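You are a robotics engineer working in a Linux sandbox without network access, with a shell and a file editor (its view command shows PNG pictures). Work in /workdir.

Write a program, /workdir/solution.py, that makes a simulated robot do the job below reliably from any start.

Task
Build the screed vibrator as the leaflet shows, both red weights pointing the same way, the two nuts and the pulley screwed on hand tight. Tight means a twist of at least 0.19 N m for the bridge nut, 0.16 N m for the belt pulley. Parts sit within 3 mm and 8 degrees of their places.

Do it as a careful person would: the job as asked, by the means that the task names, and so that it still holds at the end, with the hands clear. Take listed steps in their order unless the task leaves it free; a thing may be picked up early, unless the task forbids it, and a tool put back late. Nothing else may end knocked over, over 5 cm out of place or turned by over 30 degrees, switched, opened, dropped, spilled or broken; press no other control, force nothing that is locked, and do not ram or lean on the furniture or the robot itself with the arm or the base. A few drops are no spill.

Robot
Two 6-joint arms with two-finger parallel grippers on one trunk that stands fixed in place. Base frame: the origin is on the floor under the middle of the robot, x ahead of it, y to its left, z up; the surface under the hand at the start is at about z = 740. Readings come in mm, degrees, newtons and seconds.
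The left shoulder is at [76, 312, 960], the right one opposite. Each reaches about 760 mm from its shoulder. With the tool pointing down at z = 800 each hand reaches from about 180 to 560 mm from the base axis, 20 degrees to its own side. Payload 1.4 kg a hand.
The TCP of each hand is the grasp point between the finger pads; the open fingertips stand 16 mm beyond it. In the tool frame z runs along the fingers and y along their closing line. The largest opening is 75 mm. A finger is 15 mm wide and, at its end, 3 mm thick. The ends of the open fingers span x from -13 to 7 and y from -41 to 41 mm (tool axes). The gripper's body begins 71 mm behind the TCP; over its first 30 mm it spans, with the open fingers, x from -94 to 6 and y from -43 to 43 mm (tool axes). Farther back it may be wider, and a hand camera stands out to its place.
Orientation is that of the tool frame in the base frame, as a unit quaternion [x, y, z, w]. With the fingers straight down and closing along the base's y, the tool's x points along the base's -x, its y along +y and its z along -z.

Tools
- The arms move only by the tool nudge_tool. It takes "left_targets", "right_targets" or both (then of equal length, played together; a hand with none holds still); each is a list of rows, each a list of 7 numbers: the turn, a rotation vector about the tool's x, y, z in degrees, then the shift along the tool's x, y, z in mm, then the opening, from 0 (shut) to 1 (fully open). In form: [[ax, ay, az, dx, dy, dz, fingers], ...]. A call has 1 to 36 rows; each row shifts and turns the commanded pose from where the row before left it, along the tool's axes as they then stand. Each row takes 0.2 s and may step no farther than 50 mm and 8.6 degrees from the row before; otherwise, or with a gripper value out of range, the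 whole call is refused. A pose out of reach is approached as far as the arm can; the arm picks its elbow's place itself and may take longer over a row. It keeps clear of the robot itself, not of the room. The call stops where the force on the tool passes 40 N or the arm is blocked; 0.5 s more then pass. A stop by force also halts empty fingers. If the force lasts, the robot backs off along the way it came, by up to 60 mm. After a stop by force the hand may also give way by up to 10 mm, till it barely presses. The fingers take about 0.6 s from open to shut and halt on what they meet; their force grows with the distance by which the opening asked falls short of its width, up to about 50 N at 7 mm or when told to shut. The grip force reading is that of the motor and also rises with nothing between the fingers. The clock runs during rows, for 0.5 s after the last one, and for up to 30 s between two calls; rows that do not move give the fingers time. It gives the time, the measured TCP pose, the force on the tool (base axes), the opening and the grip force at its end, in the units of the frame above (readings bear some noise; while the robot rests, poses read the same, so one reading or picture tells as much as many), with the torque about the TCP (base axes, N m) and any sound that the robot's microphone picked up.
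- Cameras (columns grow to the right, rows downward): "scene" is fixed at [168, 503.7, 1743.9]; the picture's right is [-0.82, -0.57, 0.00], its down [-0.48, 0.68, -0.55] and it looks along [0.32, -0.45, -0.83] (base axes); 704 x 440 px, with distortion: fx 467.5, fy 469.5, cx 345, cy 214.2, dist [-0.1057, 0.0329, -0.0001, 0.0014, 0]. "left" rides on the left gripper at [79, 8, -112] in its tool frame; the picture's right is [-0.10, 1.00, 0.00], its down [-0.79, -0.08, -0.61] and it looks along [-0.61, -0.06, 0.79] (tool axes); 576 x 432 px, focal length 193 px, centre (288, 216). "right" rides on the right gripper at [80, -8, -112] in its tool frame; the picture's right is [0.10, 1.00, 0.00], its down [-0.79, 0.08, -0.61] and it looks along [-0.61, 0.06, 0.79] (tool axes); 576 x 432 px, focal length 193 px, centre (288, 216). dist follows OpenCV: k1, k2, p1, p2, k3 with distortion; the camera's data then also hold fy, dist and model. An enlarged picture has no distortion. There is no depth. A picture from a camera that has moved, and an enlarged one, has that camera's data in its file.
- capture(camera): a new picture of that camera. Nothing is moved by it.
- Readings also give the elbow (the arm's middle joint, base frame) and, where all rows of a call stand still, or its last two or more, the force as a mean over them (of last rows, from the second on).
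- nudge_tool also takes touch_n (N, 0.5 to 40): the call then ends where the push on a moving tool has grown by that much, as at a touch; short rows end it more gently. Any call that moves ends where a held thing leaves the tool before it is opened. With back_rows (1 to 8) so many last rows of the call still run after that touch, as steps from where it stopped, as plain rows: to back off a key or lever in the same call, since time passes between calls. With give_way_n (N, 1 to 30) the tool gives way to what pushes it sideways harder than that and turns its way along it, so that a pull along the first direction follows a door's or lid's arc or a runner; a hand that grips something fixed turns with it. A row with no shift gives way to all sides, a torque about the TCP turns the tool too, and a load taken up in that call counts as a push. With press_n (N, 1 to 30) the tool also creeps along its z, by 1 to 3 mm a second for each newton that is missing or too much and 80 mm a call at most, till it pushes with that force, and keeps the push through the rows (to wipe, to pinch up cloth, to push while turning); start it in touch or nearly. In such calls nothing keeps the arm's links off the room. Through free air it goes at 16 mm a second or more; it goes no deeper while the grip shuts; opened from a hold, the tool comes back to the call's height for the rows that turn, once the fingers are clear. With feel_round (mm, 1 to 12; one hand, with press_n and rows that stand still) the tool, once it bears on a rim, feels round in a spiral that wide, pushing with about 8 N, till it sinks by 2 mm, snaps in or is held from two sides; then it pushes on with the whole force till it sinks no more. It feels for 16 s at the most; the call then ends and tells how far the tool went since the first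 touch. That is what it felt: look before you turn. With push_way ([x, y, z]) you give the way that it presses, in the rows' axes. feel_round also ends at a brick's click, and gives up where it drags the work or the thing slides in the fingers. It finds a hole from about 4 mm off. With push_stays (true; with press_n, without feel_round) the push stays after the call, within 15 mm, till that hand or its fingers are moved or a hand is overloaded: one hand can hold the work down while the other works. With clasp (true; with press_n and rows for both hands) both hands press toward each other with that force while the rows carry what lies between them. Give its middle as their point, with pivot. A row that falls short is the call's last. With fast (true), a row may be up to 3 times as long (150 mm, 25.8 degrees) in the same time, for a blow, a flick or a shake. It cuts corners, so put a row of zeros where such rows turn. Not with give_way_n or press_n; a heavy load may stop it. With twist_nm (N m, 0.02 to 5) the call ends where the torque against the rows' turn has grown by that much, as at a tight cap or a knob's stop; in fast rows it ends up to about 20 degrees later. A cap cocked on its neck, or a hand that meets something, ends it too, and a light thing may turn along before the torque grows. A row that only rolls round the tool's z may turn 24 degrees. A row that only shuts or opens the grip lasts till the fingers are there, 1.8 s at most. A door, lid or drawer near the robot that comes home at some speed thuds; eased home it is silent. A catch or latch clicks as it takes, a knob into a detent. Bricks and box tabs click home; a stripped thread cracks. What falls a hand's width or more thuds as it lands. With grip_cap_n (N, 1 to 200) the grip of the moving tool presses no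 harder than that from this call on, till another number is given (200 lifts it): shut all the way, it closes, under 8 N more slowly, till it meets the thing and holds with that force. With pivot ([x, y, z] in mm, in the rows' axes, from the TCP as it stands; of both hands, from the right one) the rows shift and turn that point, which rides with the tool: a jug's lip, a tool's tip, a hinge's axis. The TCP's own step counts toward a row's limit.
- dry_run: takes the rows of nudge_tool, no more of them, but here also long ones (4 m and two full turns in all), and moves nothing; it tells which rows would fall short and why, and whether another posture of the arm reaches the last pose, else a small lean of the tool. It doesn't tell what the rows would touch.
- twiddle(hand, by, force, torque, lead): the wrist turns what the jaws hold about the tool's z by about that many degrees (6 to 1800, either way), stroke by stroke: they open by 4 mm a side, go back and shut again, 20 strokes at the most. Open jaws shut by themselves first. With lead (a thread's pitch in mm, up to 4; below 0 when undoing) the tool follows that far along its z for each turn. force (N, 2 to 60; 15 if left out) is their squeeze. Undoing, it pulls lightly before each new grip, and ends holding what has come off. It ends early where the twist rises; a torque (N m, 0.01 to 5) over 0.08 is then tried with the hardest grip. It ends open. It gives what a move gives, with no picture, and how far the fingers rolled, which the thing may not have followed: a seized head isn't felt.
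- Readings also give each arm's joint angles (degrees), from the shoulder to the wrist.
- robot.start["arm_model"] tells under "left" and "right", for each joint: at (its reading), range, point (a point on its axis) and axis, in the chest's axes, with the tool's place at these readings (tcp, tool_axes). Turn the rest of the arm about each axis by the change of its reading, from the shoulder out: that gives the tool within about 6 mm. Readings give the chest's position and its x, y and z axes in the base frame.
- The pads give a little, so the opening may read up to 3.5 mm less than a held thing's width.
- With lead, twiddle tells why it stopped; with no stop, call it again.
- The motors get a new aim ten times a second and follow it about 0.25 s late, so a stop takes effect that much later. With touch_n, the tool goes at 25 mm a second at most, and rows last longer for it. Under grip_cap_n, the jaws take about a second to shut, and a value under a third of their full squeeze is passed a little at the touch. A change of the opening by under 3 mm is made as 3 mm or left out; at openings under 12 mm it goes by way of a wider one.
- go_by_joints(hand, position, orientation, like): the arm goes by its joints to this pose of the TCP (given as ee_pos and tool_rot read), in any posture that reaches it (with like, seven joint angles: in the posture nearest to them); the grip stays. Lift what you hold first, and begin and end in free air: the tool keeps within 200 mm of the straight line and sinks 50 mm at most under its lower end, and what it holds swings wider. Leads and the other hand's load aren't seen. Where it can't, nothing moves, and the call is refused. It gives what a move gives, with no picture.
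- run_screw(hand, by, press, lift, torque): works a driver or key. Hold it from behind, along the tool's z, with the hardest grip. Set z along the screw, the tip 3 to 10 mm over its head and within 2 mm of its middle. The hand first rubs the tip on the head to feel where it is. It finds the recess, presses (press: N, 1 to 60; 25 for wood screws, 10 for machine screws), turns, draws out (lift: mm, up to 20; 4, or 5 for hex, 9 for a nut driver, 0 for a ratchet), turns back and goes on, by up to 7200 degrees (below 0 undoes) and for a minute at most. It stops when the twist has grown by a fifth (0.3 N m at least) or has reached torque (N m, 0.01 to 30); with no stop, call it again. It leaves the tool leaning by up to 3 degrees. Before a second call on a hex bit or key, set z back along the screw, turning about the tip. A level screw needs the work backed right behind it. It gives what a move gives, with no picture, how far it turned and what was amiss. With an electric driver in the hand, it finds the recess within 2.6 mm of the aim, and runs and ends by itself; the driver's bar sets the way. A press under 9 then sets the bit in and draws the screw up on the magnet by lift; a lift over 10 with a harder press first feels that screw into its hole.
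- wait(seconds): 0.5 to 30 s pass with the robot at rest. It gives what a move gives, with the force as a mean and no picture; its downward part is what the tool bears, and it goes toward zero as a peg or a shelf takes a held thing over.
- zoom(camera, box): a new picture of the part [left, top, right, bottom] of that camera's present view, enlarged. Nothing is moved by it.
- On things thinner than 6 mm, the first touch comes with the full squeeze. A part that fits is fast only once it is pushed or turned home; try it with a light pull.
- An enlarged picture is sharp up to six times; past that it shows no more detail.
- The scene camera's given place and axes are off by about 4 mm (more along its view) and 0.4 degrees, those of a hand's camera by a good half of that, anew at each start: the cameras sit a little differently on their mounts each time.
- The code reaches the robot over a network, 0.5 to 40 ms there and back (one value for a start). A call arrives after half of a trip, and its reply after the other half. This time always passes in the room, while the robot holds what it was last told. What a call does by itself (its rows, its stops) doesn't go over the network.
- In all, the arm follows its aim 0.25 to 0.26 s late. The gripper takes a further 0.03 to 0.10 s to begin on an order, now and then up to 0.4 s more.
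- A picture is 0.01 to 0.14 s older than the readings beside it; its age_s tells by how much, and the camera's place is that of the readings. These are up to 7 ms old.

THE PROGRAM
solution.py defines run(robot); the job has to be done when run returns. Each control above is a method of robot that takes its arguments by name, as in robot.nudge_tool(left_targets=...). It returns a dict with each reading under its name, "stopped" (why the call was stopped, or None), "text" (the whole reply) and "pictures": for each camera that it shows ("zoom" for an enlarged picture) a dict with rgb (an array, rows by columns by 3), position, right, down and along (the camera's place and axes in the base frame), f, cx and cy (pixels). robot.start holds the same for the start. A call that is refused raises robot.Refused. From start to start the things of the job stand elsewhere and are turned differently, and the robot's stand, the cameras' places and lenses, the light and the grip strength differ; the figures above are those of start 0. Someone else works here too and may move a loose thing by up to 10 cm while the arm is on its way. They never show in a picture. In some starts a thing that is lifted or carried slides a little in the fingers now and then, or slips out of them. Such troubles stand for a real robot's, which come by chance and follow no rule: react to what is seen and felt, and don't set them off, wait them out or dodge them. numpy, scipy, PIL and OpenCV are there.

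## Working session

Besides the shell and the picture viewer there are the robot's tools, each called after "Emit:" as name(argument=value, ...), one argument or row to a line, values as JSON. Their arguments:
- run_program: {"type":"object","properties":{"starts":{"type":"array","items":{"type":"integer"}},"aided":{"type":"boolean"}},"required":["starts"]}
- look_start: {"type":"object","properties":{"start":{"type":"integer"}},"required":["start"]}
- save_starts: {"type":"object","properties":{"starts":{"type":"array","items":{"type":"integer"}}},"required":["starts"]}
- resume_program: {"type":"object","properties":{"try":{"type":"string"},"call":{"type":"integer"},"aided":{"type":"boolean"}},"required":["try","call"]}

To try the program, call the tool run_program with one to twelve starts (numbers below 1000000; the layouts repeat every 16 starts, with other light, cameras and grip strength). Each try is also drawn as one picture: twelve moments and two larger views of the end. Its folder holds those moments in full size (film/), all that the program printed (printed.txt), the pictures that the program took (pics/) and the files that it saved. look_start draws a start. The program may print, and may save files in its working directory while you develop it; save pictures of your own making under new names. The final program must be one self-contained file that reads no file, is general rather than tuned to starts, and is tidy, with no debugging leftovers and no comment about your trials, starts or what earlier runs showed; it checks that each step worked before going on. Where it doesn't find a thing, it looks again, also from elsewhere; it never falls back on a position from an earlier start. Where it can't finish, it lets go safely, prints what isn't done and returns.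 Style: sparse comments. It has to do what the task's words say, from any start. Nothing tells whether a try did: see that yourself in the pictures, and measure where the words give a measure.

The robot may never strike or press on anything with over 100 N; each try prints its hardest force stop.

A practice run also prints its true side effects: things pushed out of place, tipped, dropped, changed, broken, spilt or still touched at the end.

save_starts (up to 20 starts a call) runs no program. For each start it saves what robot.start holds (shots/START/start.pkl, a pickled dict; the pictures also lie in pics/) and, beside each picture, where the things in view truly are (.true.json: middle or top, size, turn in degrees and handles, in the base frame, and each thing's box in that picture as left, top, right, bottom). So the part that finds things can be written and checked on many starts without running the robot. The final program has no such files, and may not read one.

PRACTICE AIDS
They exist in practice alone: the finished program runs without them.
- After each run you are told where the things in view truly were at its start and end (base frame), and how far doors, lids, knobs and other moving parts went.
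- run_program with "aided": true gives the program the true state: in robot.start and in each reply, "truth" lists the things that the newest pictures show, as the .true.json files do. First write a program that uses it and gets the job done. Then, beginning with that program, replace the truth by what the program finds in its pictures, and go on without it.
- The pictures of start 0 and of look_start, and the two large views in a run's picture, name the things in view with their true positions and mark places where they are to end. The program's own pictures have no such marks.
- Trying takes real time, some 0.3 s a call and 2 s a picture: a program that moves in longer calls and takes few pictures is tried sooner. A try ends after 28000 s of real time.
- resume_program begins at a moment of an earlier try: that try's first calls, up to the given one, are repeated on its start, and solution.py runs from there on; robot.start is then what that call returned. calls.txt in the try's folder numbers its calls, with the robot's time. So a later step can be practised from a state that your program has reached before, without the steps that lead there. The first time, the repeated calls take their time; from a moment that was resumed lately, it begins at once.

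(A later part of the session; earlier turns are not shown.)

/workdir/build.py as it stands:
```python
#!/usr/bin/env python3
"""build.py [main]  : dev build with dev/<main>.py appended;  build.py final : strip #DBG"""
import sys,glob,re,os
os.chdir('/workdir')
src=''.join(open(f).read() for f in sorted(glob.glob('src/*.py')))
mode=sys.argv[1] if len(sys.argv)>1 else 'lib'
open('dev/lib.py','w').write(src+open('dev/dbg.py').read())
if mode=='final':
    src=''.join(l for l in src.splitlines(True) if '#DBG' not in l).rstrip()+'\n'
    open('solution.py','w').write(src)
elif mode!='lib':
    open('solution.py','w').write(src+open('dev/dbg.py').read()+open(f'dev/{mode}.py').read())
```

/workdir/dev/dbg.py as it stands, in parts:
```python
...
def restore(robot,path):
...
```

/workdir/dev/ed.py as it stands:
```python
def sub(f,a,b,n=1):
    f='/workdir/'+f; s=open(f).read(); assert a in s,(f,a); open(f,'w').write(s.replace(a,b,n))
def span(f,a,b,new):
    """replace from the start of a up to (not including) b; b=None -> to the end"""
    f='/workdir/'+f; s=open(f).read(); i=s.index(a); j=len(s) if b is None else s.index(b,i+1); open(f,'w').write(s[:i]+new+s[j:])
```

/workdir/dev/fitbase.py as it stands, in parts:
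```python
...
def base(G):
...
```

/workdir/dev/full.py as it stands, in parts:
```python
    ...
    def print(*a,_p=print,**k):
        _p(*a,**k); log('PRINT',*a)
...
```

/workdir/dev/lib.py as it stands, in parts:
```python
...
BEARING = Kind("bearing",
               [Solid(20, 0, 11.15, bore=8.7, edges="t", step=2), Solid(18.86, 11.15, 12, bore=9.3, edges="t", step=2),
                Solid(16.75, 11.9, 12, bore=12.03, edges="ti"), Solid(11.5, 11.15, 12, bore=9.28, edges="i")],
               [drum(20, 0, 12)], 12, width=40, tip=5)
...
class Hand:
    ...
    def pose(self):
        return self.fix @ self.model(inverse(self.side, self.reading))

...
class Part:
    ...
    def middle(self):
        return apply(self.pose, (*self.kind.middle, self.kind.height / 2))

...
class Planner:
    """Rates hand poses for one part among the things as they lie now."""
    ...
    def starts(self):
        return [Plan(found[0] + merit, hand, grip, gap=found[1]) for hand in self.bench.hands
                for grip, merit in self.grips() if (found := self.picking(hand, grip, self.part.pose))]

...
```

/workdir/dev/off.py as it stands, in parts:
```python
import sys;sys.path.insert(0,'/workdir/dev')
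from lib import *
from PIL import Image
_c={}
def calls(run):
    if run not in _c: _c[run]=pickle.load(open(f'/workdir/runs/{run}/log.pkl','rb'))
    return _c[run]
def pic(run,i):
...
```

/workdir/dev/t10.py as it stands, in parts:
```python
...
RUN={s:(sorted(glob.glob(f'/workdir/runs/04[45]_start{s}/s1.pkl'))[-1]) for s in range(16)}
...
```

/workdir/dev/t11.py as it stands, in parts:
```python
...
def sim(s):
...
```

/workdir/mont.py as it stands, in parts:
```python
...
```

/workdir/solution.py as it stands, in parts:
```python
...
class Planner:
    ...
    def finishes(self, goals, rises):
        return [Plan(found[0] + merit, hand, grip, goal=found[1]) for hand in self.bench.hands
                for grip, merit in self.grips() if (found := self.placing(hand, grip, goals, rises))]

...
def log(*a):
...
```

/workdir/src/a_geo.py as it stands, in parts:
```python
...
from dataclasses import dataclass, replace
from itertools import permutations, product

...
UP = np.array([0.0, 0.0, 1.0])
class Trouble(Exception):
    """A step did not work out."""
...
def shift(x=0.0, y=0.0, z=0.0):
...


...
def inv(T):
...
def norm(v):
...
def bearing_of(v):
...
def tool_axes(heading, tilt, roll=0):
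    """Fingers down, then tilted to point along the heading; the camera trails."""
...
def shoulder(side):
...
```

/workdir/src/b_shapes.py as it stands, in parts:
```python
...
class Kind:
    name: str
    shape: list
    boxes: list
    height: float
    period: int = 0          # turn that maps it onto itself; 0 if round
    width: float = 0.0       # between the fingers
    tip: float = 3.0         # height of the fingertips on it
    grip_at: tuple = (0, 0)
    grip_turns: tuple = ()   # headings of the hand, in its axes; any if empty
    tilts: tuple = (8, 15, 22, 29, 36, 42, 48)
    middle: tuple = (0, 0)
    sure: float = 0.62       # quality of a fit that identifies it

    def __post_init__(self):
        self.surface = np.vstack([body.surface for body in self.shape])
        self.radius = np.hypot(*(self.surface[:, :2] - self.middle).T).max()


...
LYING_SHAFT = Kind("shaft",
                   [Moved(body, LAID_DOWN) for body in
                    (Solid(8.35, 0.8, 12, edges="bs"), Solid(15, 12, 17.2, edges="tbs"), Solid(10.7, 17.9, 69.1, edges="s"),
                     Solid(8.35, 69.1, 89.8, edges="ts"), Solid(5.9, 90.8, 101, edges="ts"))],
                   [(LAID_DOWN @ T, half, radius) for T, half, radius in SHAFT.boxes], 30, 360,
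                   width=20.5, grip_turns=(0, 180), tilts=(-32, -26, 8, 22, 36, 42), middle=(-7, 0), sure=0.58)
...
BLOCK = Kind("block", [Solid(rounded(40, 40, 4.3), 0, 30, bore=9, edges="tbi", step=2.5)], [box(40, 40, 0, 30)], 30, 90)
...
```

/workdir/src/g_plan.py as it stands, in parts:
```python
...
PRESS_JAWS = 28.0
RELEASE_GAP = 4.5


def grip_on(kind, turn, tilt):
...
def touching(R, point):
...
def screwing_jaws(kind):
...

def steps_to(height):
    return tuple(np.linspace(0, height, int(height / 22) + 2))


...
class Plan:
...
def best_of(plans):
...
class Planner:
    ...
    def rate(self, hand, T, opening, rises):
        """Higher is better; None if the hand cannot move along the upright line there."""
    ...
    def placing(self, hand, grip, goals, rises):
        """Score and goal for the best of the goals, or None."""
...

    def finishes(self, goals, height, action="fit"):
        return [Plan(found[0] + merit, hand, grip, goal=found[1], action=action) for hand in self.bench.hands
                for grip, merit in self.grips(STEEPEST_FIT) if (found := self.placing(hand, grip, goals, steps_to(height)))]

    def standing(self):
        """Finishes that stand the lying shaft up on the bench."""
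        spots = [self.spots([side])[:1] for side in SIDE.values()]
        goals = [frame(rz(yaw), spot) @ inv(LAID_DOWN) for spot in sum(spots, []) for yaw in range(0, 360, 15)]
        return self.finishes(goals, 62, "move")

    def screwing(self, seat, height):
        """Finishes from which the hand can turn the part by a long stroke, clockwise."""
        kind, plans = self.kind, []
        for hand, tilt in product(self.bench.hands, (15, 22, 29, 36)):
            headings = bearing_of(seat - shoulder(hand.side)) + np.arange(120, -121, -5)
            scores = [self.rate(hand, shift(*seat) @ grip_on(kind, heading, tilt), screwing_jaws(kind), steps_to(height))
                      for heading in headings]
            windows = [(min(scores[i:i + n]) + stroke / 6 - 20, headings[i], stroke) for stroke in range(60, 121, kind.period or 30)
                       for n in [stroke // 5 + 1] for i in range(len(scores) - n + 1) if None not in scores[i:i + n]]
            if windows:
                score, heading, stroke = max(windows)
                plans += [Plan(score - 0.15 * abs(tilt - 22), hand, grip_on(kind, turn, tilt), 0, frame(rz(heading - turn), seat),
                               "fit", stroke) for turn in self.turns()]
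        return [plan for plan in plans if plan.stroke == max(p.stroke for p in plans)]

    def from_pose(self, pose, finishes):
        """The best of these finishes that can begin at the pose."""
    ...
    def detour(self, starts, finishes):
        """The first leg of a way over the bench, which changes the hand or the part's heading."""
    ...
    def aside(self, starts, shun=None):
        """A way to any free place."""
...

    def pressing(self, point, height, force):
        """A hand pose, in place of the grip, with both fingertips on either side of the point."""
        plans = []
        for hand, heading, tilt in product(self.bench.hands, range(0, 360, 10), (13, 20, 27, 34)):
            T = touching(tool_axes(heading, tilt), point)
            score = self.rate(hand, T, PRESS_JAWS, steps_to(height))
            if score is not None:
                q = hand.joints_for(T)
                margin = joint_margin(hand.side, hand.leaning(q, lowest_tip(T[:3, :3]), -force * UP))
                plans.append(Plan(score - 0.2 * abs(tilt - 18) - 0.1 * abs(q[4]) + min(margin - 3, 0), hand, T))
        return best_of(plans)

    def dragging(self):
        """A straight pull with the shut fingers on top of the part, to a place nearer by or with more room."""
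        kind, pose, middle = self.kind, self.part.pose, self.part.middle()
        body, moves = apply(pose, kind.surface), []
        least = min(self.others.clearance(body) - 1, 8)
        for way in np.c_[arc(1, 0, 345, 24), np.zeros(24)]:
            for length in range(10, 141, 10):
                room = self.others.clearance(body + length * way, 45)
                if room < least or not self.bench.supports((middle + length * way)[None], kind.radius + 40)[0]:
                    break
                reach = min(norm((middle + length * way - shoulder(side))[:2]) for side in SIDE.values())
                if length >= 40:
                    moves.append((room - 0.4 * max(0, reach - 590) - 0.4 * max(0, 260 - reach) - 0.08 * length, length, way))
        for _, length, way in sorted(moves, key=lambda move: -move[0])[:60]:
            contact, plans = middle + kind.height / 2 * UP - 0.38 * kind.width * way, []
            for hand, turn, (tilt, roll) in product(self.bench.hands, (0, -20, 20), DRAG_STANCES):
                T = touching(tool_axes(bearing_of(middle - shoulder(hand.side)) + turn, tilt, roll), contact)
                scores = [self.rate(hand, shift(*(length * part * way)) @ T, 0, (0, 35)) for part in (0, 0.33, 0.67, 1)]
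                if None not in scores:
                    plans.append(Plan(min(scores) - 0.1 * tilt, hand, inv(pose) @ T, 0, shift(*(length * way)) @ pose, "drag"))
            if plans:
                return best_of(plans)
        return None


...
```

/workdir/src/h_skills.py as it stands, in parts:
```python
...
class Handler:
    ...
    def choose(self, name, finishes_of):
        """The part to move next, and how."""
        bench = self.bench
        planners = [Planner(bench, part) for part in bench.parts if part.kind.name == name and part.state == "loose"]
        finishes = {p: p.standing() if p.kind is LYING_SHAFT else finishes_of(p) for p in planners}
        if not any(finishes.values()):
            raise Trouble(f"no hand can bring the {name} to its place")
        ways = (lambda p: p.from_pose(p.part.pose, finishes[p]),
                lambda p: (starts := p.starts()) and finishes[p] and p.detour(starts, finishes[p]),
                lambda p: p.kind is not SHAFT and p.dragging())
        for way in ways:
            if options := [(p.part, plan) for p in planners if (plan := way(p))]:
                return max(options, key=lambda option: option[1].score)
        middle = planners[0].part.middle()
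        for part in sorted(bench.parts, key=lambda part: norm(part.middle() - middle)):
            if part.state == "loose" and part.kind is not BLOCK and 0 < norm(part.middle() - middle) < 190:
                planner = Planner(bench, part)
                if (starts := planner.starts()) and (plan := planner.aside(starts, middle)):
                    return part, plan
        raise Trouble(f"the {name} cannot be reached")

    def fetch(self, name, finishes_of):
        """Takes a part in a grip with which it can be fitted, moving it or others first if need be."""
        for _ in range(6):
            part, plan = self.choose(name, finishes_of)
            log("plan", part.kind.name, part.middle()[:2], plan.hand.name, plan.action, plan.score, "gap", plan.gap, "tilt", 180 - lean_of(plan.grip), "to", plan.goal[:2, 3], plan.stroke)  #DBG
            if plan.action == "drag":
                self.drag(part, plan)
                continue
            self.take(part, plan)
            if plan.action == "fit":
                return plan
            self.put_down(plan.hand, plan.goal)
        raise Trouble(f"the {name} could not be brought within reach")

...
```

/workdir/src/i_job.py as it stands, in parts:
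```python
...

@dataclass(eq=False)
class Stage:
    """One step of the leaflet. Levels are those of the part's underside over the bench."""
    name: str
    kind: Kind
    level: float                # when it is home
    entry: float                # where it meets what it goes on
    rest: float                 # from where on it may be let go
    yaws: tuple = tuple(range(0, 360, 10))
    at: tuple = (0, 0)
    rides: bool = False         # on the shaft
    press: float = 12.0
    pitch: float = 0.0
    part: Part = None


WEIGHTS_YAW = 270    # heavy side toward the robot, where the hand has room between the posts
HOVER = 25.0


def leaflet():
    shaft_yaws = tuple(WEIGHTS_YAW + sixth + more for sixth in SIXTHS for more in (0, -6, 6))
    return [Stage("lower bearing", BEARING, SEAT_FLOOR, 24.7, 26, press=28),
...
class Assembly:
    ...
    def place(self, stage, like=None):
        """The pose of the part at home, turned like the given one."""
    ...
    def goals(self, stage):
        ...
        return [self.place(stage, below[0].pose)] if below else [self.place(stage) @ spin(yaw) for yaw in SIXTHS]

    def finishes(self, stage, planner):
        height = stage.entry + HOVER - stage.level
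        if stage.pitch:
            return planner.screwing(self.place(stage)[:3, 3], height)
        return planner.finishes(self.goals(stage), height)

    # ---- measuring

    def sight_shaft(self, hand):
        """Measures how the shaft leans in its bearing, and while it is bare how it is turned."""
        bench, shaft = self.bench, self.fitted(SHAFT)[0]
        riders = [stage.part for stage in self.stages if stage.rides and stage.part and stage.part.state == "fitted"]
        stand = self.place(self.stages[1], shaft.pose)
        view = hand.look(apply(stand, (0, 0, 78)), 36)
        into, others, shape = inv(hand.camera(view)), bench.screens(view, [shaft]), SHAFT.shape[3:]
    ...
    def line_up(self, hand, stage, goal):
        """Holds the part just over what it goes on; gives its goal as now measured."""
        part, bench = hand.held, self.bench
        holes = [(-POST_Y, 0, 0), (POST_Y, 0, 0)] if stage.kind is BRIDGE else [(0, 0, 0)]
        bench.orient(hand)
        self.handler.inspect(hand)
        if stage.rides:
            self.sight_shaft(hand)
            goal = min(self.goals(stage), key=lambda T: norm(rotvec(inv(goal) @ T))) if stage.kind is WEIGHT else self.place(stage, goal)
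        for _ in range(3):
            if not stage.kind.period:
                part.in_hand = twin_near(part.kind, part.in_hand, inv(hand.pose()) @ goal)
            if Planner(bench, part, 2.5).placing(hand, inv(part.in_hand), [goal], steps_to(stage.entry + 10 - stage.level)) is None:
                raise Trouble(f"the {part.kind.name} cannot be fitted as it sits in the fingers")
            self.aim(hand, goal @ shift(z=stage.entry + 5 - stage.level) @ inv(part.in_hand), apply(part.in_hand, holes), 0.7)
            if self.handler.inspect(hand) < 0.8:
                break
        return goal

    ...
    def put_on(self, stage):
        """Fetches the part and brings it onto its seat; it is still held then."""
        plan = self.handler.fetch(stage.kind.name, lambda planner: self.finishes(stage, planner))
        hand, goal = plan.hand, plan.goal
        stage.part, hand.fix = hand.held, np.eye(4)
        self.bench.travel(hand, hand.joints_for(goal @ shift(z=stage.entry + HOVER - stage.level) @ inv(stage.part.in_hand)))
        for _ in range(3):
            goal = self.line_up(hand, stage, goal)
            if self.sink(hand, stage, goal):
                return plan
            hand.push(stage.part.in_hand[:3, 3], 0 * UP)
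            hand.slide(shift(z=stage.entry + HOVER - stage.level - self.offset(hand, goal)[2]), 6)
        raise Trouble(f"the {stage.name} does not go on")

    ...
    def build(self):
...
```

```bash
cd /workdir/dev; python3 - <<'EOF'
from ed import *
sub('src/g_plan.py','''def steps_to(height):
    return tuple(np.linspace(0, height, int(height / 22) + 2))''','''def steps_to(height, start=0.0):
    return tuple(np.linspace(start, height, int((height - start) / 22) + 2))''')
sub('src/g_plan.py','def finishes(self, goals, height, action="fit"):','def finishes(self, goals, rises, action="fit"):')
sub('src/g_plan.py','self.placing(hand, grip, goals, steps_to(height))','self.placing(hand, grip, goals, rises)')
sub('src/g_plan.py','self.finishes(goals, 62, "move")','self.finishes(goals, steps_to(62), "move")')
sub('src/g_plan.py','def screwing(self, seat, height):','def screwing(self, seat, rises):')
sub('src/g_plan.py','screwing_jaws(kind), steps_to(height))','screwing_jaws(kind), rises)')
sub('src/i_job.py','''    part: Part = None

''','''    part: Part = None

    def rises(self, over=HOVER):
        """The heights over home through which the hand carries the part; bearings are pressed the last way."""
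        return steps_to(self.entry + over - self.level, self.rest - 2 - self.level if self.kind is BEARING else 0)

''')
sub('src/i_job.py','''
WEIGHTS_YAW = 270    # heavy side toward the robot, where the hand has room between the posts
HOVER = 25.0

''','')
sub('src/i_job.py','''@dataclass(eq=False)
class Stage:''','''WEIGHTS_YAW = 270    # heavy side toward the robot, where the hand has room between the posts
HOVER = 25.0


@dataclass(eq=False)
class Stage:''')
span('src/i_job.py','        height = stage.entry + HOVER - stage.level\n','    # ---- measuring','''        if stage.pitch:
            return planner.screwing(self.place(stage)[:3, 3], stage.rises())
        return planner.finishes(self.goals(stage), stage.rises())

''')
sub('src/i_job.py','steps_to(stage.entry + 10 - stage.level)','stage.rises(10)')
sub('src/i_job.py','goal @ shift(z=stage.entry + HOVER - stage.level)','goal @ shift(z=stage.rises()[-1])')
sub('src/i_job.py','shift(z=stage.entry + HOVER - stage.level - self','shift(z=stage.rises()[-1] - self')
sub('src/i_job.py','stage.entry + HOVER - stage.level)\n        else','stage.rises()[-1])\n        else')
EOF
cd ..; python3 build.py lib; cd dev; sed -i 's/Pool(8)/Pool(2)/' t11.py; OMP_NUM_THREADS=1 OPENBLAS_NUM_THREADS=1 timeout 560 python3 t11.py
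```

```text
 0  | lf21 p14 | lf30  | lf29  | lf21  | rm58 lf28  | lm55 lf31 p8 | rf20  | rf19  | lf21  | rm54 lf23  3s
 1  | rf21 p12 | lm61 rf31  | rf27  | lmbearing31 the spacer cannot be reached 8s
 2  | lf21 p14 | lf29  | rm57 lf29  | lf21  | rm52 lf30  | lf31 p8 | lm46 lf24  | lf20  | lf17  | lf25  3s
 3  | rf18 p14 | rf30  | rf22  | rf21  | rm56 rf28  | lf28 p8 | rf24  | lm52 rf21  | lm38 rf19  | rf25  3s
 4  | lf21 p14 | lm55 lf31  | rm57 lf29  | lf21  | rm49 rf26  | lf25 p8 | rf20  | rf17  | lf20  | lf15  2s
 5  | lf21 p14 | lf31  | lf26  | lf20  | lm54 lf28  | lf29 p8 | ld3 lf23  | lf20  | lf12  | lm44 lf26  6s
 6  | rf20 p14 | rd14 lm5 lf27  | rf28  | rf21  | rf28  | lm62 rf31 p8 | rm50 rf23  | rf19  | lm31 rf17  | rf25  3s
 7  | lf21 p14 | lf31  | rm57 rf29  | lf13  | rm45 lf30  | lf31 p8 | rf21  | lm49 rf19  | lf20  | rm54 lf23  3s
 8  | lf21 p12 | lf31  | lf27  | lf15  | rm57 lf27  | lf28 p6 | rf19  | rf19  | lf19  | rf22  2s
 9  | rf19 p14 | rf30  | rf27  | lm52 rf21  | rf28  | lm61 rf31 p8 | rd11 rm41 rf25  | rf21  | rf17  | rf25  3s
10  | rf20 p13 | rf31  | rm55 rf27  | rf21  | rmpulley31 rmpulley31 rmpulley31 rmpulley31 rmpulley31 rmpulley31 LOOP 10s
11  | lf21 p14 | lf30  | lf20  | lf21  | rm58 lf30  | lf30 p8 | rm54 lf23  | lf20  | ld8 lf20  | lf21  3s
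12  | rf21 p14 | lf30  | rf27  | lf20  | lm40 rf29  | lf30 p8 | rf23  | lm51 rf20  | lf18  | rf22  2s
13  | rf21 p14 | lf27  | lf29  | lf18  | rm55 rf28  | lf30 p8 | rf24  | lm50 rf20  | ld9 lf18  | rf23  2s
14  | lf21 p14 | lf31  | rf29  | lf12  | rf27  | rf29 p8 | rf19  | lm48 rf17  | lf20  | rm54 lf23  2s
15  | lf21 p14 | lf31  | lf29  | lf21  | lm55 lf28  | lf25 p8 | lf24  | lf19  | lf11  | lm51 lf26  3s
```

```bash
cd /workdir/dev; cat > t12.py <<'EOF'
from t10 import *
for s in (1,10,6,9,5):
    b=restore(None,RUN[s]); print(s,b.base.pose[:3,3],*[f'{p.kind.name[:3]}({p.middle()[0]:.0f},{p.middle()[1]:.0f},{bearing_of(p.pose[:,0]):.0f}) r{min(norm((p.middle()-shoulder(x))[:2]) for x in (-1,1)):.0f} n{len(Planner(b,p).starts()) if p.kind is not BLOCK else ""}' for p in b.parts])
EOF
python3 t12.py; cd ..; python3 mont.py v/m.png 2 1.0 runs/04[45]_start1/k/map.png runs/04[45]_start10/k/map.png; ls runs | tail -20
```

```text
1 [ 568.76 -122.46  740.94] wei(465,-89,-130) r456 n14 blo(656,75,88) r637 n pul(411,-333,0) r352 n142 bea(548,48,-0) r549 n104 bea(362,-201,-0) r318 n183 spa(695,-53,-0) r681 n0 nut(514,322,47) r454 n5 nut(572,377,31) r518 n23 sha(510,279,18) r450 n28 wei(528,-335,56) r470 n7 bri(558,-572,23) r567 n17
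10 [ 413.01 -329.54  740.32] nut(524,47,-2) r528 n20 nut(527,-29,40) r539 n26 blo(606,-243,45) r549 n bea(698,46,-0) r687 n2 spa(494,-180,-0) r450 n112 sha(415,-217,17) r364 n25 bri(477,-470,40) r451 n31 bea(249,-418,-0) r223 n71 pul(116,-575,-0) r281 n133 wei(277,-645,25) r408 n7 wei(162,-470,42) r199 n0
6 [ 526.39 -106.25  739.14] wei(386,-131,-12) r367 n0 bea(459,307,0) r399 n147 bea(376,188,0) r335 n191 spa(373,-5,0) r430 n288 nut(466,147,-4) r434 n31 blo(611,95,-1) r588 n wei(478,-262,-174) r420 n8 nut(538,15,51) r556 n1 bri(675,-372,124) r619 n6 pul(417,-521,0) r420 n147 sha(428,-150,81) r397 n0
9 [ 524.24 -110.48  739.59] spa(357,283,0) r297 n143 bea(488,21,0) r511 n64 nut(419,91,50) r415 n43 nut(452,169,6) r413 n31 blo(609,90,-1) r588 n wei(371,-236,179) r318 n14 sha(604,-143,22) r566 n9 bea(635,320,-0) r576 n56 wei(569,-261,-2) r510 n6 pul(536,-532,0) r530 n100 bri(669,-366,84) r613 n0
5 [406.32 405.88 740.24] wei(294,259,129) r238 n1 wei(506,188,157) r460 n13 bea(325,331,-0) r266 n103 pul(713,107,0) r681 n4 bri(530,397,130) r480 n0 nut(279,423,40) r251 n13 blo(317,604,46) r398 n spa(264,664,-0) r417 n121 bea(276,844,-0) r585 n38 nut(71,793,52) r493 n16 sha(142,752,2) r460 n27
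043_start10
043_start5
043_start6
044_start1
044_start10
044_start11
044_start2
044_start3
044_start4
044_start5
044_start7
045_start0
045_start12
045_start13
045_start14
045_start15
045_start4
045_start6
045_start8
045_start9
```

```bash
cd /workdir; python3 mont.py v/m2.png 2 1.0 shots/1/pics/000_scene.png shots/10/pics/000_scene.png shots/6/pics/000_scene.png shots/9/pics/000_scene.png
```

```text
(no output)
```

View /workdir/v/m2.png

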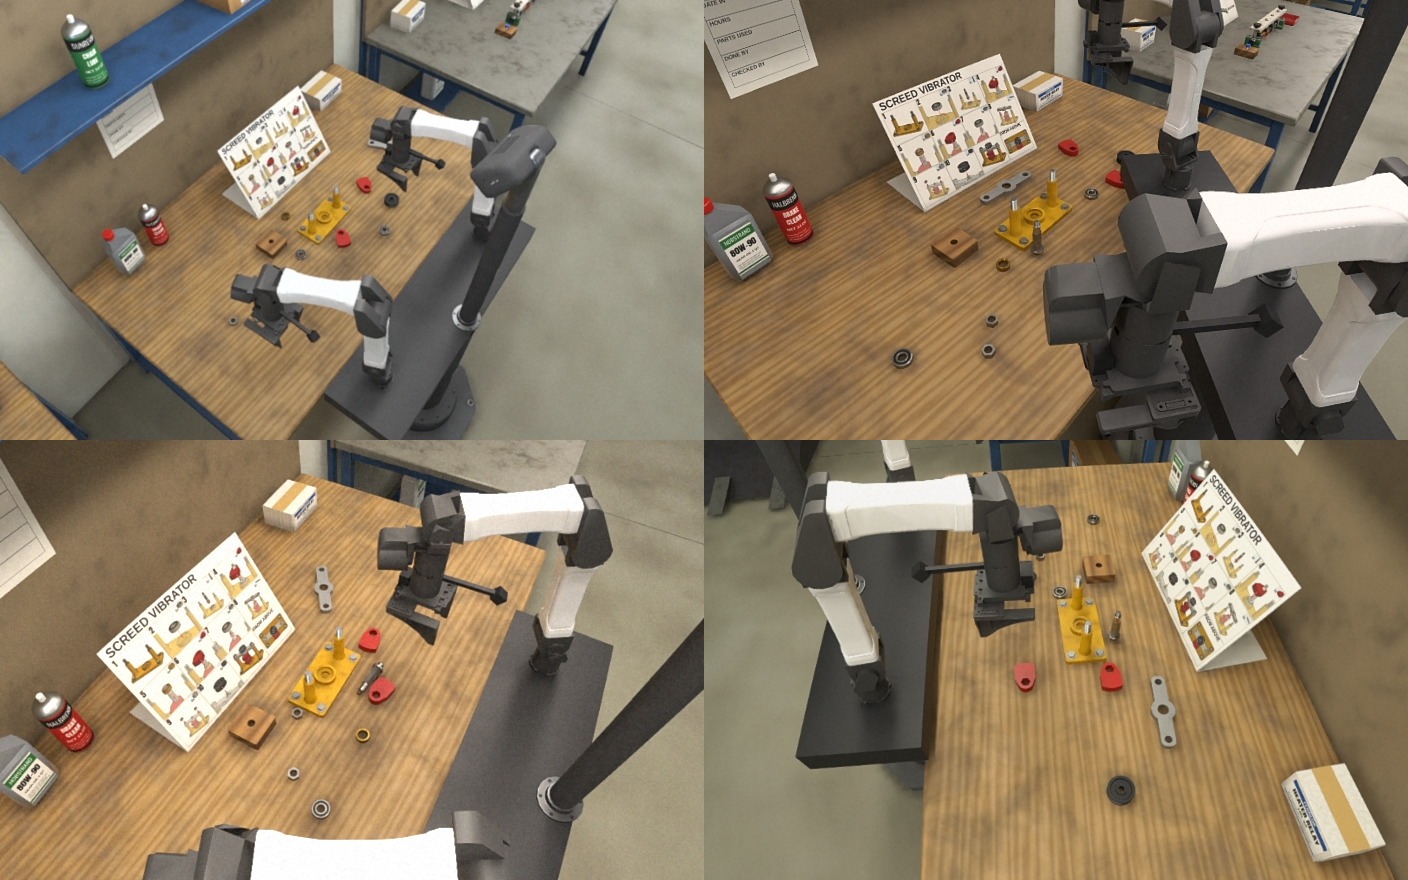

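```bash
cd /workdir/dev; python3 - <<'EOF'
from ed import *
span('src/g_plan.py','        for _, length, way in sorted(moves',None,'''        for _, length, way in sorted(moves, key=lambda move: -move[0])[:80]:
            plans = []
            for rim, hand, turn, tilt, roll in product((-1, 1), self.bench.hands, (0, -15, 15), DRAG_TILTS, DRAG_ROLLS):
                contact = middle + kind.height / 2 * UP + rim * 0.38 * kind.width * way
                T = touching(tool_axes(bearing_of(middle - shoulder(hand.side)) + turn, tilt, roll), contact)
                scores = (self.rate(hand, shift(*(length * share * way)) @ T, 0, (0, 35)) for share in (0, 1, 0.33, 0.67))
                if len(scores := list(takewhile(lambda score: score is not None, scores))) == 4:
                    plans.append(Plan(min(scores) - 0.1 * abs(tilt - 15) - 2 * rim, hand, inv(pose) @ T, 0,
                                      shift(*(length * way)) @ pose, "drag"))
            if plans:
                return best_of(plans)
        return None


''')
sub('src/g_plan.py','RELEASE_GAP = 4.5\n','RELEASE_GAP = 4.5\nDRAG_TILTS, DRAG_ROLLS = (-10, 15, 30, 38, 44, 50, 58), (0, -55, 55, -85, 85, -108, 108)\n')
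sub('src/a_geo.py','permutations, product','permutations, product, takewhile')
sub('src/b_shapes.py','tilts: tuple = (8, 15','tilts: tuple = (-16, -8, 8, 15')
span('src/h_skills.py','        ways = (lambda p','    def fetch(','''        ways = (lambda p: p.from_pose(p.part.pose, finishes[p]),
                lambda p: (starts := p.starts()) and finishes[p] and p.detour(starts, finishes[p]),
                lambda p: name != "shaft" and p.dragging())
        for way in ways:
            if options := [(p.part, plan) for p in planners if (plan := way(p))]:
                return max(options, key=lambda option: option[1].score)
        wanted = planners[0].part
        for part in sorted(bench.parts, key=lambda part: norm(part.middle() - wanted.middle())):
            if part.state == "loose" and part is not wanted and part.kind is not BLOCK and norm(part.middle() - wanted.middle()) < 140:
                if plan := Planner(bench, part).clearing(wanted.middle()):
                    return part, plan
        if wanted.kind is LYING_SHAFT and (plan := planners[0].dragging()):
            return wanted, plan
        raise Trouble(f"the {name} cannot be reached")

''')
sub('src/g_plan.py','''    def pressing(''','''    def clearing(self, shun):
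        """Any way of getting the part away from a point."""
        starts = self.starts()
        return starts and self.aside(starts, shun) or self.kind.name != "shaft" and self.dragging()

    def pressing(''')
EOF
cd ..; python3 build.py lib; cd dev;  OMP_NUM_THREADS=1 OPENBLAS_NUM_THREADS=1 timeout 560 python3 t11.py 1 10 6 9 5 11 13
```

```text
 1  | rf21 p12 | lm61 rf31  | rf27  | rd6 rd12 rm45 rf21  | rm56 rf28  | rf30 p6 | rf23  | lm50 rf20  | lm39 rf9  | rf22  4s
10  | rf20 p13 | rf31  | rf26  | rf21  | rm57 rf29  | lm52 rf31 p8 | rf23  | rf21  | rf18  | rf25  3s
 6  | rf20 p14 | rdweight16 lm14 rf30  | rf28  | rf21  | rf28  | lm62 rf31 p8 | rm50 rf23  | rf19  | lm31 rf17  | rf25  4s
 9  | rf19 p14 | rf30  | rf27  | lm52 rf21  | rf28  | lm61 rf31 p8 | rd15 rm41 rf25  | rf21  | rf17  | rf25  4s
 5  | lf21 p14 | lf31  | lf26  | lf20  | lm54 lf28  | lf29 p8 | ld13 lf20  | lf20  | lf12  | lm44 lf26  4s
11  | lf21 p14 | lf30  | lf20  | lf21  | rm58 lf30  | lf30 p8 | rm54 lf23  | lf20  | ld12 lf20  | lf21  3s
13  | rf21 p14 | lf27  | lf29  | lf18  | rm55 rf30  | lf30 p8 | rf24  | lm50 rf20  | ld12 lf18  | rf23  3s
```

```bash
cd /workdir; python3 build.py full; python3 -m pyflakes solution.py 2>/dev/null | head
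```

```text
(no output)
```

Emit:
run_program(
  starts=[0,3,8],
)

```text
start 0: the program ran to its end; ended at 1155 s after 1139 calls; force stops 0; side effects: none; picture: runs/046_start0/film.png
truly, at the start (base frame, mm): sealed bearing middle [527.0, 433.0, 746.0], turned -153.0 degrees; vibrator shaft middle [502.0, 280.0, 791.0], turned -90.0 degrees; eccentric weight middle [395.0, 4.0, 749.0], turned -145.0 degrees; brass spacer middle [337.0, 166.0, 746.0], turned -17.0 degrees; eccentric weight middle [433.0, -167.0, 749.0], turned 69.0 degrees; sealed bearing middle [712.0, 381.0, 746.0], turned 69.0 degrees; bearing bridge middle [572.0, -321.0, 747.0], turned 118.0 degrees; bridge nut middle [421.0, 115.0, 746.0], turned 77.0 degrees; bridge nut middle [514.0, 329.0, 746.0], turned 152.0 degrees; belt pulley middle [401.0, -424.0, 750.0], turned -50.0 degrees
truly, at the end (base frame, mm): sealed bearing middle [520.0, 50.0, 765.0], turned 175.0 degrees; vibrator shaft middle [517.0, 48.0, 811.0], turned -78.0 degrees; eccentric weight middle [502.0, 45.0, 786.0], turned -77.0 degrees; brass spacer middle [517.0, 48.0, 803.0], turned 27.0 degrees; eccentric weight middle [500.0, 44.0, 817.0], turned -78.0 degrees; sealed bearing middle [515.0, 48.0, 835.0], turned 26.0 degrees; bearing bridge middle [426.0, -192.0, 747.0], turned -133.0 degrees; bridge nut middle [421.0, 115.0, 746.0], turned 77.0 degrees; bridge nut middle [514.0, 329.0, 746.0], turned 152.0 degrees; belt pulley middle [401.0, -424.0, 750.0], turned -50.0 degrees
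c0 76; c1 139; c2 179; c3 234; c4 285; c5 364; c6 453; bridge: the arm was stopped
bridge: the bridge does not go on
bridge: the bridge does not go on
bridge: the bridge does not go on
bridge: the bridge does not go on
bridge: the bridge slipped out
bridge: the bridge does not go on
bridge: the bridge does not go on
GAVE UP the bridge could not be fitted
time 1363

start 3: the program ran to its end; ended at 1630 s after 1318 calls; force stops 0; side effects: none; picture: runs/046_start3/film.png
truly, at the start (base frame, mm): sealed bearing middle [508.0, 151.0, 746.0], turned 152.0 degrees; vibrator shaft middle [444.0, -145.0, 791.0], turned 0.0 degrees; eccentric weight middle [563.0, -239.0, 749.0], turned -17.0 degrees; brass spacer middle [396.0, 86.0, 746.0], turned -98.0 degrees; eccentric weight middle [471.0, -343.0, 749.0], turned 119.0 degrees; sealed bearing middle [634.0, -69.0, 746.0], turned -128.0 degrees; bearing bridge middle [452.0, -513.0, 747.0], turned 145.0 degrees; bridge nut middle [560.0, 295.0, 746.0], turned 90.0 degrees; bridge nut middle [729.0, 232.0, 746.0], turned 111.0 degrees; belt pulley middle [373.0, -131.0, 750.0], turned -176.0 degrees
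truly, at the end (base frame, mm): sealed bearing middle [520.0, -100.0, 834.0], turned 136.0 degrees; vibrator shaft middle [520.0, -100.0, 810.0], turned 29.0 degrees; eccentric weight middle [503.0, -100.0, 786.0], turned -91.0 degrees; brass spacer middle [520.0, -100.0, 802.0], turned -142.0 degrees; eccentric weight middle [503.0, -100.0, 817.0], turned -91.0 degrees; sealed bearing middle [520.0, -100.0, 765.0], turned -128.0 degrees; bearing bridge middle [520.0, -101.0, 838.0], turned -90.0 degrees; bridge nut middle [520.0, -172.0, 851.0], turned 70.0 degrees; bridge nut middle [520.0, -28.0, 851.0], turned 56.0 degrees; belt pulley middle [520.0, -100.0, 860.0], turned -92.0 degrees
c0 73; c1 135; c2 173; c3 221; c4 269; c5 338; c6 403; bridge: the bridge slipped out
c7 464; first nut: the nut is not where it was
c8 799; second nut: the fingers missed the second nut
second nut: the second nut is not seen at its place
c9 1076; pulley: the arm was stopped
pulley: the arm was stopped on its way
pulley: the arm was stopped on its way
pulley: the arm was stopped on its way
pulley: the arm was stopped on its way
c10 1317; time 1749

start 8: the program ran to its end; ended at 1483 s after 1382 calls; force stops 1, the hardest at 44 N; side effects: none; picture: runs/046_start8/film.png
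truly, at the start (base frame, mm): sealed bearing middle [526.0, 279.0, 746.0], turned -175.0 degrees; vibrator shaft middle [459.0, 431.0, 791.0], turned 7.0 degrees; eccentric weight middle [325.0, -32.0, 749.0], turned 148.0 degrees; brass spacer middle [521.0, 143.0, 746.0], turned 95.0 degrees; eccentric weight middle [425.0, -67.0, 749.0], turned 112.0 degrees; sealed bearing middle [619.0, 83.0, 746.0], turned 47.0 degrees; bearing bridge middle [597.0, -154.0, 747.0], turned -27.0 degrees; bridge nut middle [393.0, 56.0, 746.0], turned 110.0 degrees; bridge nut middle [405.0, 349.0, 746.0], turned -148.0 degrees; belt pulley middle [414.0, -350.0, 750.0], turned -84.0 degrees
truly, at the end (base frame, mm): vibrator shaft middle [517.0, -1.0, 811.0], turned -32.0 degrees; eccentric weight middle [502.0, 0.0, 786.0], turned -92.0 degrees; brass spacer middle [517.0, -1.0, 803.0], turned 84.0 degrees; eccentric weight middle [499.0, 0.0, 817.0], turned -92.0 degrees; sealed bearing middle [514.0, 0.0, 835.0], turned 33.0 degrees; bearing bridge middle [358.0, -547.0, 747.0], turned -14.0 degrees; bridge nut middle [393.0, 56.0, 746.0], turned 110.0 degrees; bridge nut middle [405.0, 349.0, 746.0], turned -148.0 degrees; belt pulley middle [414.0, -350.0, 750.0], turned -84.0 degrees
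c0 77; lower bearing: the lower bearing is not seen at its place
c1 150; c2 199; c3 284; c4 357; c5 432; upper bearing: there is no room to take the bearing
upper bearing: the bearing is not where it was
c6 525; bridge: the bridge does not go on
bridge: the bridge does not go on
bridge: the bridge does not go on
bridge: the bridge does not go on
bridge: the bridge does not go on
bridge: the bridge does not go on
bridge: the bridge does not go on
bridge: the bridge does not go on
GAVE UP the bridge could not be fitted
time 1910
```

```bash
cd /workdir; grep -v "blob\|orient\|clutter" runs/046_start0/log.txt | cut -c1-170 | head -150
```

```text
[76 97s] PRINT c0 76
[76 97s] DONE 0 survey
[76 98s] plan bearing [532.33 426.29] left fit 21.18 gap 7.0 tilt 22.0 to [517.92  41.35] 0.0
[79 102s] sight bearing 13 0.8 1.0 [-0.01  0.12 -0.82]
[84 104s] sight bearing 6 0.73 1.0 [-0.57  0.03  0.12]
[93 108s] grip error [-0.83 -1.98 -0.2 ] [-0.02  0.29 -0.16]
[96 111s] held bearing 0.76 0.96 [1.6  0.39 0.46] [ 0.75 -0.67 -0.  ] 38.6
[99 115s] held bearing 0.85 0.96 [-0.39 -0.    0.25] [0.03 0.18 0.  ] 38.6
[101 117s] aim [-3.06 -2.75  0.55] [ 0.03  0.14 -0.24]
[103 119s] aim [1.59 0.11 0.74] [ 0.01  0.03 -0.16]
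[105 121s] aim [-0.93  1.09 -3.05] [-0.06  0.04  0.01]
[107 123s] aim [-0.57  0.5   0.  ] [-0.08 -0.19  0.03]
[108 123s] held bearing 0.75 0.96 [-0.47 -0.05  0.32] [-0.01  0.17  0.  ] 38.6
[112 127s] sink lower bearing 0 4.41 [-0.25 -0.32  5.17] [ 0.05  0.32 -0.02]
[117 132s] gauge lower bearing 0.8 1.0 [ 1.06 -1.04  3.85] [0.42 0.32 0.  ]
[121 135s] aim [-2.8  -3.69 -1.61] [-0.32 -0.26 -0.04]
[123 136s] aim [0.83 1.19 1.82] [0.14 0.15 0.  ]
[125 137s] aim [ 0.09  1.29 -2.65] [0.15 0.27 0.2 ]
[127 138s] aim [-0.31 -1.   -0.62] [0.09 0.17 0.29]
[130 141s] press 5.6 [ 0.66 -0.08 35.67] [ 1.1 -0.5  5. ]
[131 142s] press 12.6 [-1.47  1.33 30.37] [-1.3 -0.3 10.3]
[132 144s] press 19.6 [-2.37  2.3  27.07] [-1.2 -0.6 17.5]
[133 145s] press 28.0 [-5.41  4.37 22.36] [ 0.6 -0.3 26.6]
[134 147s] press 28.0 [-6.7   4.71 19.16] [-1.5  1.  26.3]
[139 153s] gauge lower bearing 0.79 1.0 [-0.88 -0.18  0.43] [0.09 0.8  0.  ]
[139 153s] PRINT c1 139
[139 153s] DONE 1 lower bearing
[139 153s] plan shaft [504.15 273.27] left fit 30.26 gap 7.0 tilt 22.0 to [517.92  41.35] 0.0
[141 156s] sight shaft 13 0.79 1.0 [ 0.87 -0.67 -1.44]
[144 157s] sight shaft 6 0.83 1.0 [ 0.16 -1.33 -0.57]
[151 161s] grip error [0.   0.29 0.39] [-0.01 -0.04  0.05]
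[154 163s] held shaft 0.78 0.88 [-0.69  1.35  0.21] [ 0.3   0.06 -0.49] 18.6
[157 168s] held shaft 0.79 0.88 [-0.03  0.05 -0.04] [ 0.1   0.05 -0.03] 18.6
[159 170s] aim [-0.26 -1.49 -3.71] [-0.06  0.36  0.15]
[161 171s] aim [-2.9   0.17 -7.11] [ 0.02  0.6  -0.  ]
[163 173s] aim [-1.85 -0.49 -1.09] [ 0.17  0.29 -0.04]
[165 175s] aim [-0.86 -0.69  0.88] [ 0.14  0.15 -0.13]
[167 177s] aim [-0.8  -0.08 -0.05] [ 0.27  0.11 -0.12]
[168 177s] held shaft 0.81 0.88 [-0.08  0.   -0.05] [ 0.05  0.08 -0.34] 18.6
[173 183s] sink shaft 0 -0.99 [-0.33 -0.74 -0.59] [-0.54 -0.18 -0.15]
[178 188s] shaft 0.91 0.82 [-0.37  0.08 -0.35] [0.02 0.02 0.55] top [-0.33  0.05] yaw 30.4
[179 189s] gauge shaft 0.84 1.0 [ 0.07 -0.42 -0.81] [-0.06 -0.09  0.96]
[179 189s] PRINT c2 179
[179 189s] DONE 2 shaft
[179 189s] plan weight [389.83  -0.52] left fit 29.13 gap 7.0 tilt 29.0 to [518.16  41.02] 0.0
[182 191s] sight weight 13 1.0 1.0 [ 1.99 -2.18 -0.04]
[186 193s] sight weight 6 1.0 1.0 [0.59 0.83 0.05]
[190 195s] grip error [-0.51  0.66 -0.15] [ 0.05 -0.04 -0.14]
[193 197s] held weight 0.95 0.87 [-0.04 -0.97 -0.02] [-0.07  0.08  0.08] 47.9
[196 202s] held weight 0.95 0.87 [ 0.02  0.14 -0.06] [-0.    0.04 -0.  ] 47.9
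[197 202s] shaft 0.77 0.36 [ 0.44 -0.55  0.01] [-0.04 -0.09 -1.03] top [ 0.29 -0.48] yaw 30.34
[199 204s] aim [-1.06 -2.89  0.69] [-0.09 -0.27 -0.62]
[201 206s] aim [-0.35 -1.18  1.58] [-0.28 -0.27 -0.3 ]
[203 208s] aim [-0.11 -0.11  2.98] [-0.04 -0.15  0.11]
[205 210s] aim [ 1.24 -0.02  1.25] [-0.2  -0.26  0.27]
[207 212s] aim [ 0.5   0.4  -0.31] [-0.14 -0.14  0.37]
[208 212s] held weight 0.92 0.87 [0.   0.01 0.  ] [ 0.01  0.01 -0.  ] 47.9
[216 221s] sink lower weight 0 50.45 [ 0.53  1.15 50.83] [ 1.14  0.48 -0.21]
[218 223s] sink lower weight 4 50.83 [ 0.23  1.12 50.66] [1.01 0.21 3.56]
[220 227s] sink lower weight -8 50.66 [-1.39 -4.41 36.78] [-0.21  0.65 -4.14]
[228 239s] sink lower weight 13 -0.84 [-0.63 -0.97 -0.37] [ 0.31 -0.01  8.72]
[233 244s] shaft 0.68 0.74 [ 0.93  0.46 -0.15] [-0.23 -1.05 -0.  ] top [-0.81  0.84] yaw 30.34
[234 245s] gauge lower weight 0.99 0.63 [ 0.02  0.02 -0.07] [-0.3  -0.43 -0.15]
[234 245s] PRINT c3 234
[234 245s] DONE 3 lower weight
[234 245s] plan spacer [335.58 162.92] left fit 20.36 gap 7.0 tilt 22.0 to [517.86  42.01] 0.0
[236 247s] sight spacer 13 0.87 1.0 [ 1.49 -0.96 -0.91]
[242 249s] sight spacer 6 0.84 1.0 [-0.64 -0.51  0.19]
[250 252s] grip error [-0.76  0.39 -0.17] [-0.07  0.03  0.22]
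[253 255s] held spacer 0.88 0.91 [-0.56  0.33 -0.61] [ 0.18  0.01 -0.  ] 30.6
[256 258s] held spacer 0.88 0.91 [-0.01  0.   -0.02] [0.02 0.05 0.  ] 30.6
[257 259s] shaft 0.63 0.77 [ 0.92  0.16 -0.07] [-0.36 -1.38 -0.  ] top [-1.36  0.76] yaw 30.34
[259 260s] aim [-1.59 -0.06 -3.18] [ 0.17 -0.3  -0.06]
[261 262s] aim [ 2.05 -0.22  6.84] [-0.67 -0.54  0.13]
[263 264s] aim [1.17 0.16 0.61] [-0.14  0.16  0.22]
[265 265s] aim [-1.24  0.71 -3.79] [0.15 0.63 0.12]
[267 267s] aim [-0.1   0.18  0.37] [-0.02  0.41  0.04]
[268 267s] held spacer 0.87 0.91 [ 0.04 -0.02 -0.02] [-0.01 -0.02 -0.  ] 30.6
[279 280s] sink spacer 0 -1.21 [ 0.06 -0.72 -0.15] [-0.91 -0.84 -0.27]
[284 284s] shaft 0.67 0.67 [ 0.99  0.17 -0.09] [-0.26 -1.17 -0.  ] top [-0.96  0.6 ] yaw 30.34
[285 285s] gauge spacer 0.9 0.76 [-0.14 -0.43 -0.66] [-0.23  0.19 -0.  ]
[285 285s] PRINT c4 285
[285 285s] DONE 4 spacer
[285 285s] plan weight [ 428.15 -174.7 ] right move 57.91 gap 7.0 tilt 22.0 to [281.5  -14.72] 0.0
[288 290s] sight weight 13 0.96 1.0 [-3.43 -1.01 -2.05]
[291 292s] sight weight 6 0.97 1.0 [-0.67  0.92 -0.26]
[295 293s] grip error [-0.69 -0.37  0.16] [-0.02  0.09 -0.02]
[298 296s] held weight 0.94 0.87 [-0.03  1.06  0.7 ] [ 0.25  0.18 -0.1 ] 47.9
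[300 299s] held weight 0.88 0.87 [-0.04  0.01  0.02] [-0.01  0.04  0.02] 47.9
[311 306s] put down weight [281.76 -12.67 740.13] 149.77
[312 307s] plan weight [290.32   2.02] left fit 28.17 gap 7.0 tilt 15.0 to [517.72  41.69] 0.0
[315 312s] sight weight 13 0.99 1.0 [ 0.34 -3.71  0.26]
[321 315s] sight weight 6 0.99 1.0 [ 0.28  0.68 -0.01]
[327 317s] grip error [-0.8  -0.36  0.14] [ 0.01 -0.13 -0.04]
[330 320s] held weight 0.97 0.94 [ 0.56 -0.87  1.28] [ 0.74 -1.85 -0.26] 47.9
[333 325s] held weight 0.97 0.88 [-0.61  0.92 -4.8 ] [1.09 1.42 0.25] 47.7
[334 326s] shaft 0.0 0.0 [ 0.63 -0.31  0.04] [-3. -6.  0.] top [-9.3   4.65] yaw 30.5
[336 328s] aim [-1.82 -5.11  2.75] [-0.56 -0.29 -0.45]
[338 329s] aim [-0.66 -1.12  1.15] [-0.17 -0.45 -0.08]
[340 331s] aim [ 0.25 -0.71 -0.97] [ 0.21  0.1  -0.3 ]
[341 332s] held weight 0.97 0.88 [0.   0.01 0.  ] [ 0.    0.02 -0.01] 47.7
[349 341s] sink upper weight 0 18.54 [ 1.48  1.2  19.94] [ 0.93 -0.49 -0.11]
[351 343s] sink upper weight 4 19.94 [ 1.11  1.55 19.72] [ 0.93 -0.12  3.66]
[353 347s] sink upper weight -8 19.72 [-1.15 -2.93  1.59] [ 0.    1.14 -4.01]
[358 357s] sink upper weight 13 -0.61 [ 0.14 -1.23 -0.09] [0.44 0.51 8.21]
[363 362s] shaft 0.75 0.47 [1.23 0.33 0.03] [-0.17 -3.04 -0.  ] top [-3.81  0.61] yaw 30.34
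[364 363s] gauge upper weight 0.97 0.81 [ 0.04 -0.41  0.33] [ 0.03 -0.16 -0.04]
[364 363s] PRINT c5 364
[364 363s] DONE 5 upper weight
[364 363s] plan bearing [718.09 371.32] left move 55.2 gap 7.0 tilt 42.0 to [415. 425.] 0.0
[366 366s] sight bearing 13 0.8 1.0 [-1.65 -1.87  0.59]
[372 369s] sight bearing 6 0.82 1.0 [-0.81  0.56 -0.18]
[378 371s] grip error [-0.59 -0.58 -1.2 ] [ 0.01  0.02 -0.08]
[381 374s] held bearing 0.85 0.96 [-0.42  0.03  0.66] [ 0.42 -0.11 -0.  ] 38.8
[383 377s] held bearing 0.86 0.96 [-0.03 -0.02  0.01] [-0.02 -0.01  0.  ] 38.8
[392 385s] put down bearing [426.25 430.31 740.13] 10.05
[393 386s] plan bearing [426.25 430.31] left fit 30.9 gap 7.0 tilt 22.0 to [515.52  40.63] 0.0
[395 387s] sight bearing 13 0.82 1.0 [ 1.26 -0.73 -0.54]
[398 388s] sight bearing 6 0.73 1.0 [-0.04 -0.8  -0.15]
[404 391s] grip error [-0.06  0.15 -0.1 ] [0.12 0.06 0.22]
[407 394s] held bearing 0.76 0.96 [0.68 0.25 0.79] [ 0.71 -0.35  0.  ] 38.9
[410 398s] held bearing 0.76 0.96 [-0.19  0.   -0.06] [-0.34  1.32 -0.  ] 38.8
[411 399s] shaft 0.66 0.52 [ 0.86 -1.53  0.01] [-1.29 -2.84  0.  ] top [-3.85  0.6 ] yaw 30.38
[413 401s] aim [-0.95 -1.66  5.08] [-0.87 -0.69  0.38]
[415 403s] aim [ 0.73 -1.24 -1.02] [ 0.19  0.09 -0.32]
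[417 404s] aim [-1.05 -0.16 -4.49] [0.11 0.44 0.13]
[419 406s] aim [-1.08  0.32 -3.33] [0.22 0.5  0.05]
[421 408s] aim [0.64 0.47 0.98] [0.18 0.37 0.16]
[422 408s] held bearing 0.79 0.96 [-0.22  0.    0.16] [ 0.04  0.04 -0.  ] 38.8
[428 419s] sink upper bearing 0 14.76 [ 1.2   2.72 16.41] [ 1.2  -1.33  0.26]
[433 425s] shaft 0.49 0.28 [ 1.45 -0.01  0.08] [-0.09 -4.51 -0.  ] top [-6.03  0.14] yaw 30.38
[434 426s] gauge upper bearing 0.77 0.99 [ 0.38 -0.17 16.64] [ 2.59 -3.91 -0.07]
[438 428s] aim [ 1.42 -2.69  3.13] [-0.15 -0.93 -0.01]
[440 429s] aim [-0.04  0.16  0.26] [ 0.18 -0.44 -0.09]
[443 434s] press 5.6 [  0.15  -0.45 114.66] [-1.5  0.7  4.4]
[444 437s] press 12.6 [ -0.38   0.1  112.07] [ 1.5 -1.  13. ]
[445 439s] press 19.6 [-3.37  2.14 96.35] [ 4.  -1.4 15.8]
[446 442s] press 28.0 [-6.47  3.13 90.35] [ 0.8 -0.4 27.1]
[447 445s] press 28.0 [-6.58  3.36 88.05] [ 0.4 -1.  27.3]
[452 453s] shaft 0.65 0.19 [ 0.97 -1.62  0.03] [-1.05 -4.21  0.01] top [-5.99  0.11] yaw 30.43
[453 453s] gauge upper bearing 0.82 0.83 [-1.09 -0.06  0.14] [ 0.07  0.77 -0.  ]
[453 453s] PRINT c6 453
[453 453s] DONE 6 upper bearing
[453 453s] plan bridge [ 560.68 -334.89] right fit 21.29 gap 7.0 tilt 29.0 to [517.92  41.35] 0.0
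[456 459s] sight bridge 13 1.0 0.98 [-1.14  0.53 -2.6 ]
[460 460s] sight bridge 6 1.0 1.0 [ 0.06 -0.73 -1.02]
[465 462s] grip error [-0.39  0.26  1.17] [-0.04  0.14  0.14]
[468 465s] held bridge 0.98 0.89 [ 0.47 -0.01  1.05] [ 0.73  0.36 -0.09] 53.4
[471 473s] held bridge 0.94 0.89 [-0.16  0.   -0.06] [ 0.1   0.63 -0.06] 53.4
[473 475s] aim [-2.17 -4.58  3.51] [ 0.75 -0.13 -0.28]
```

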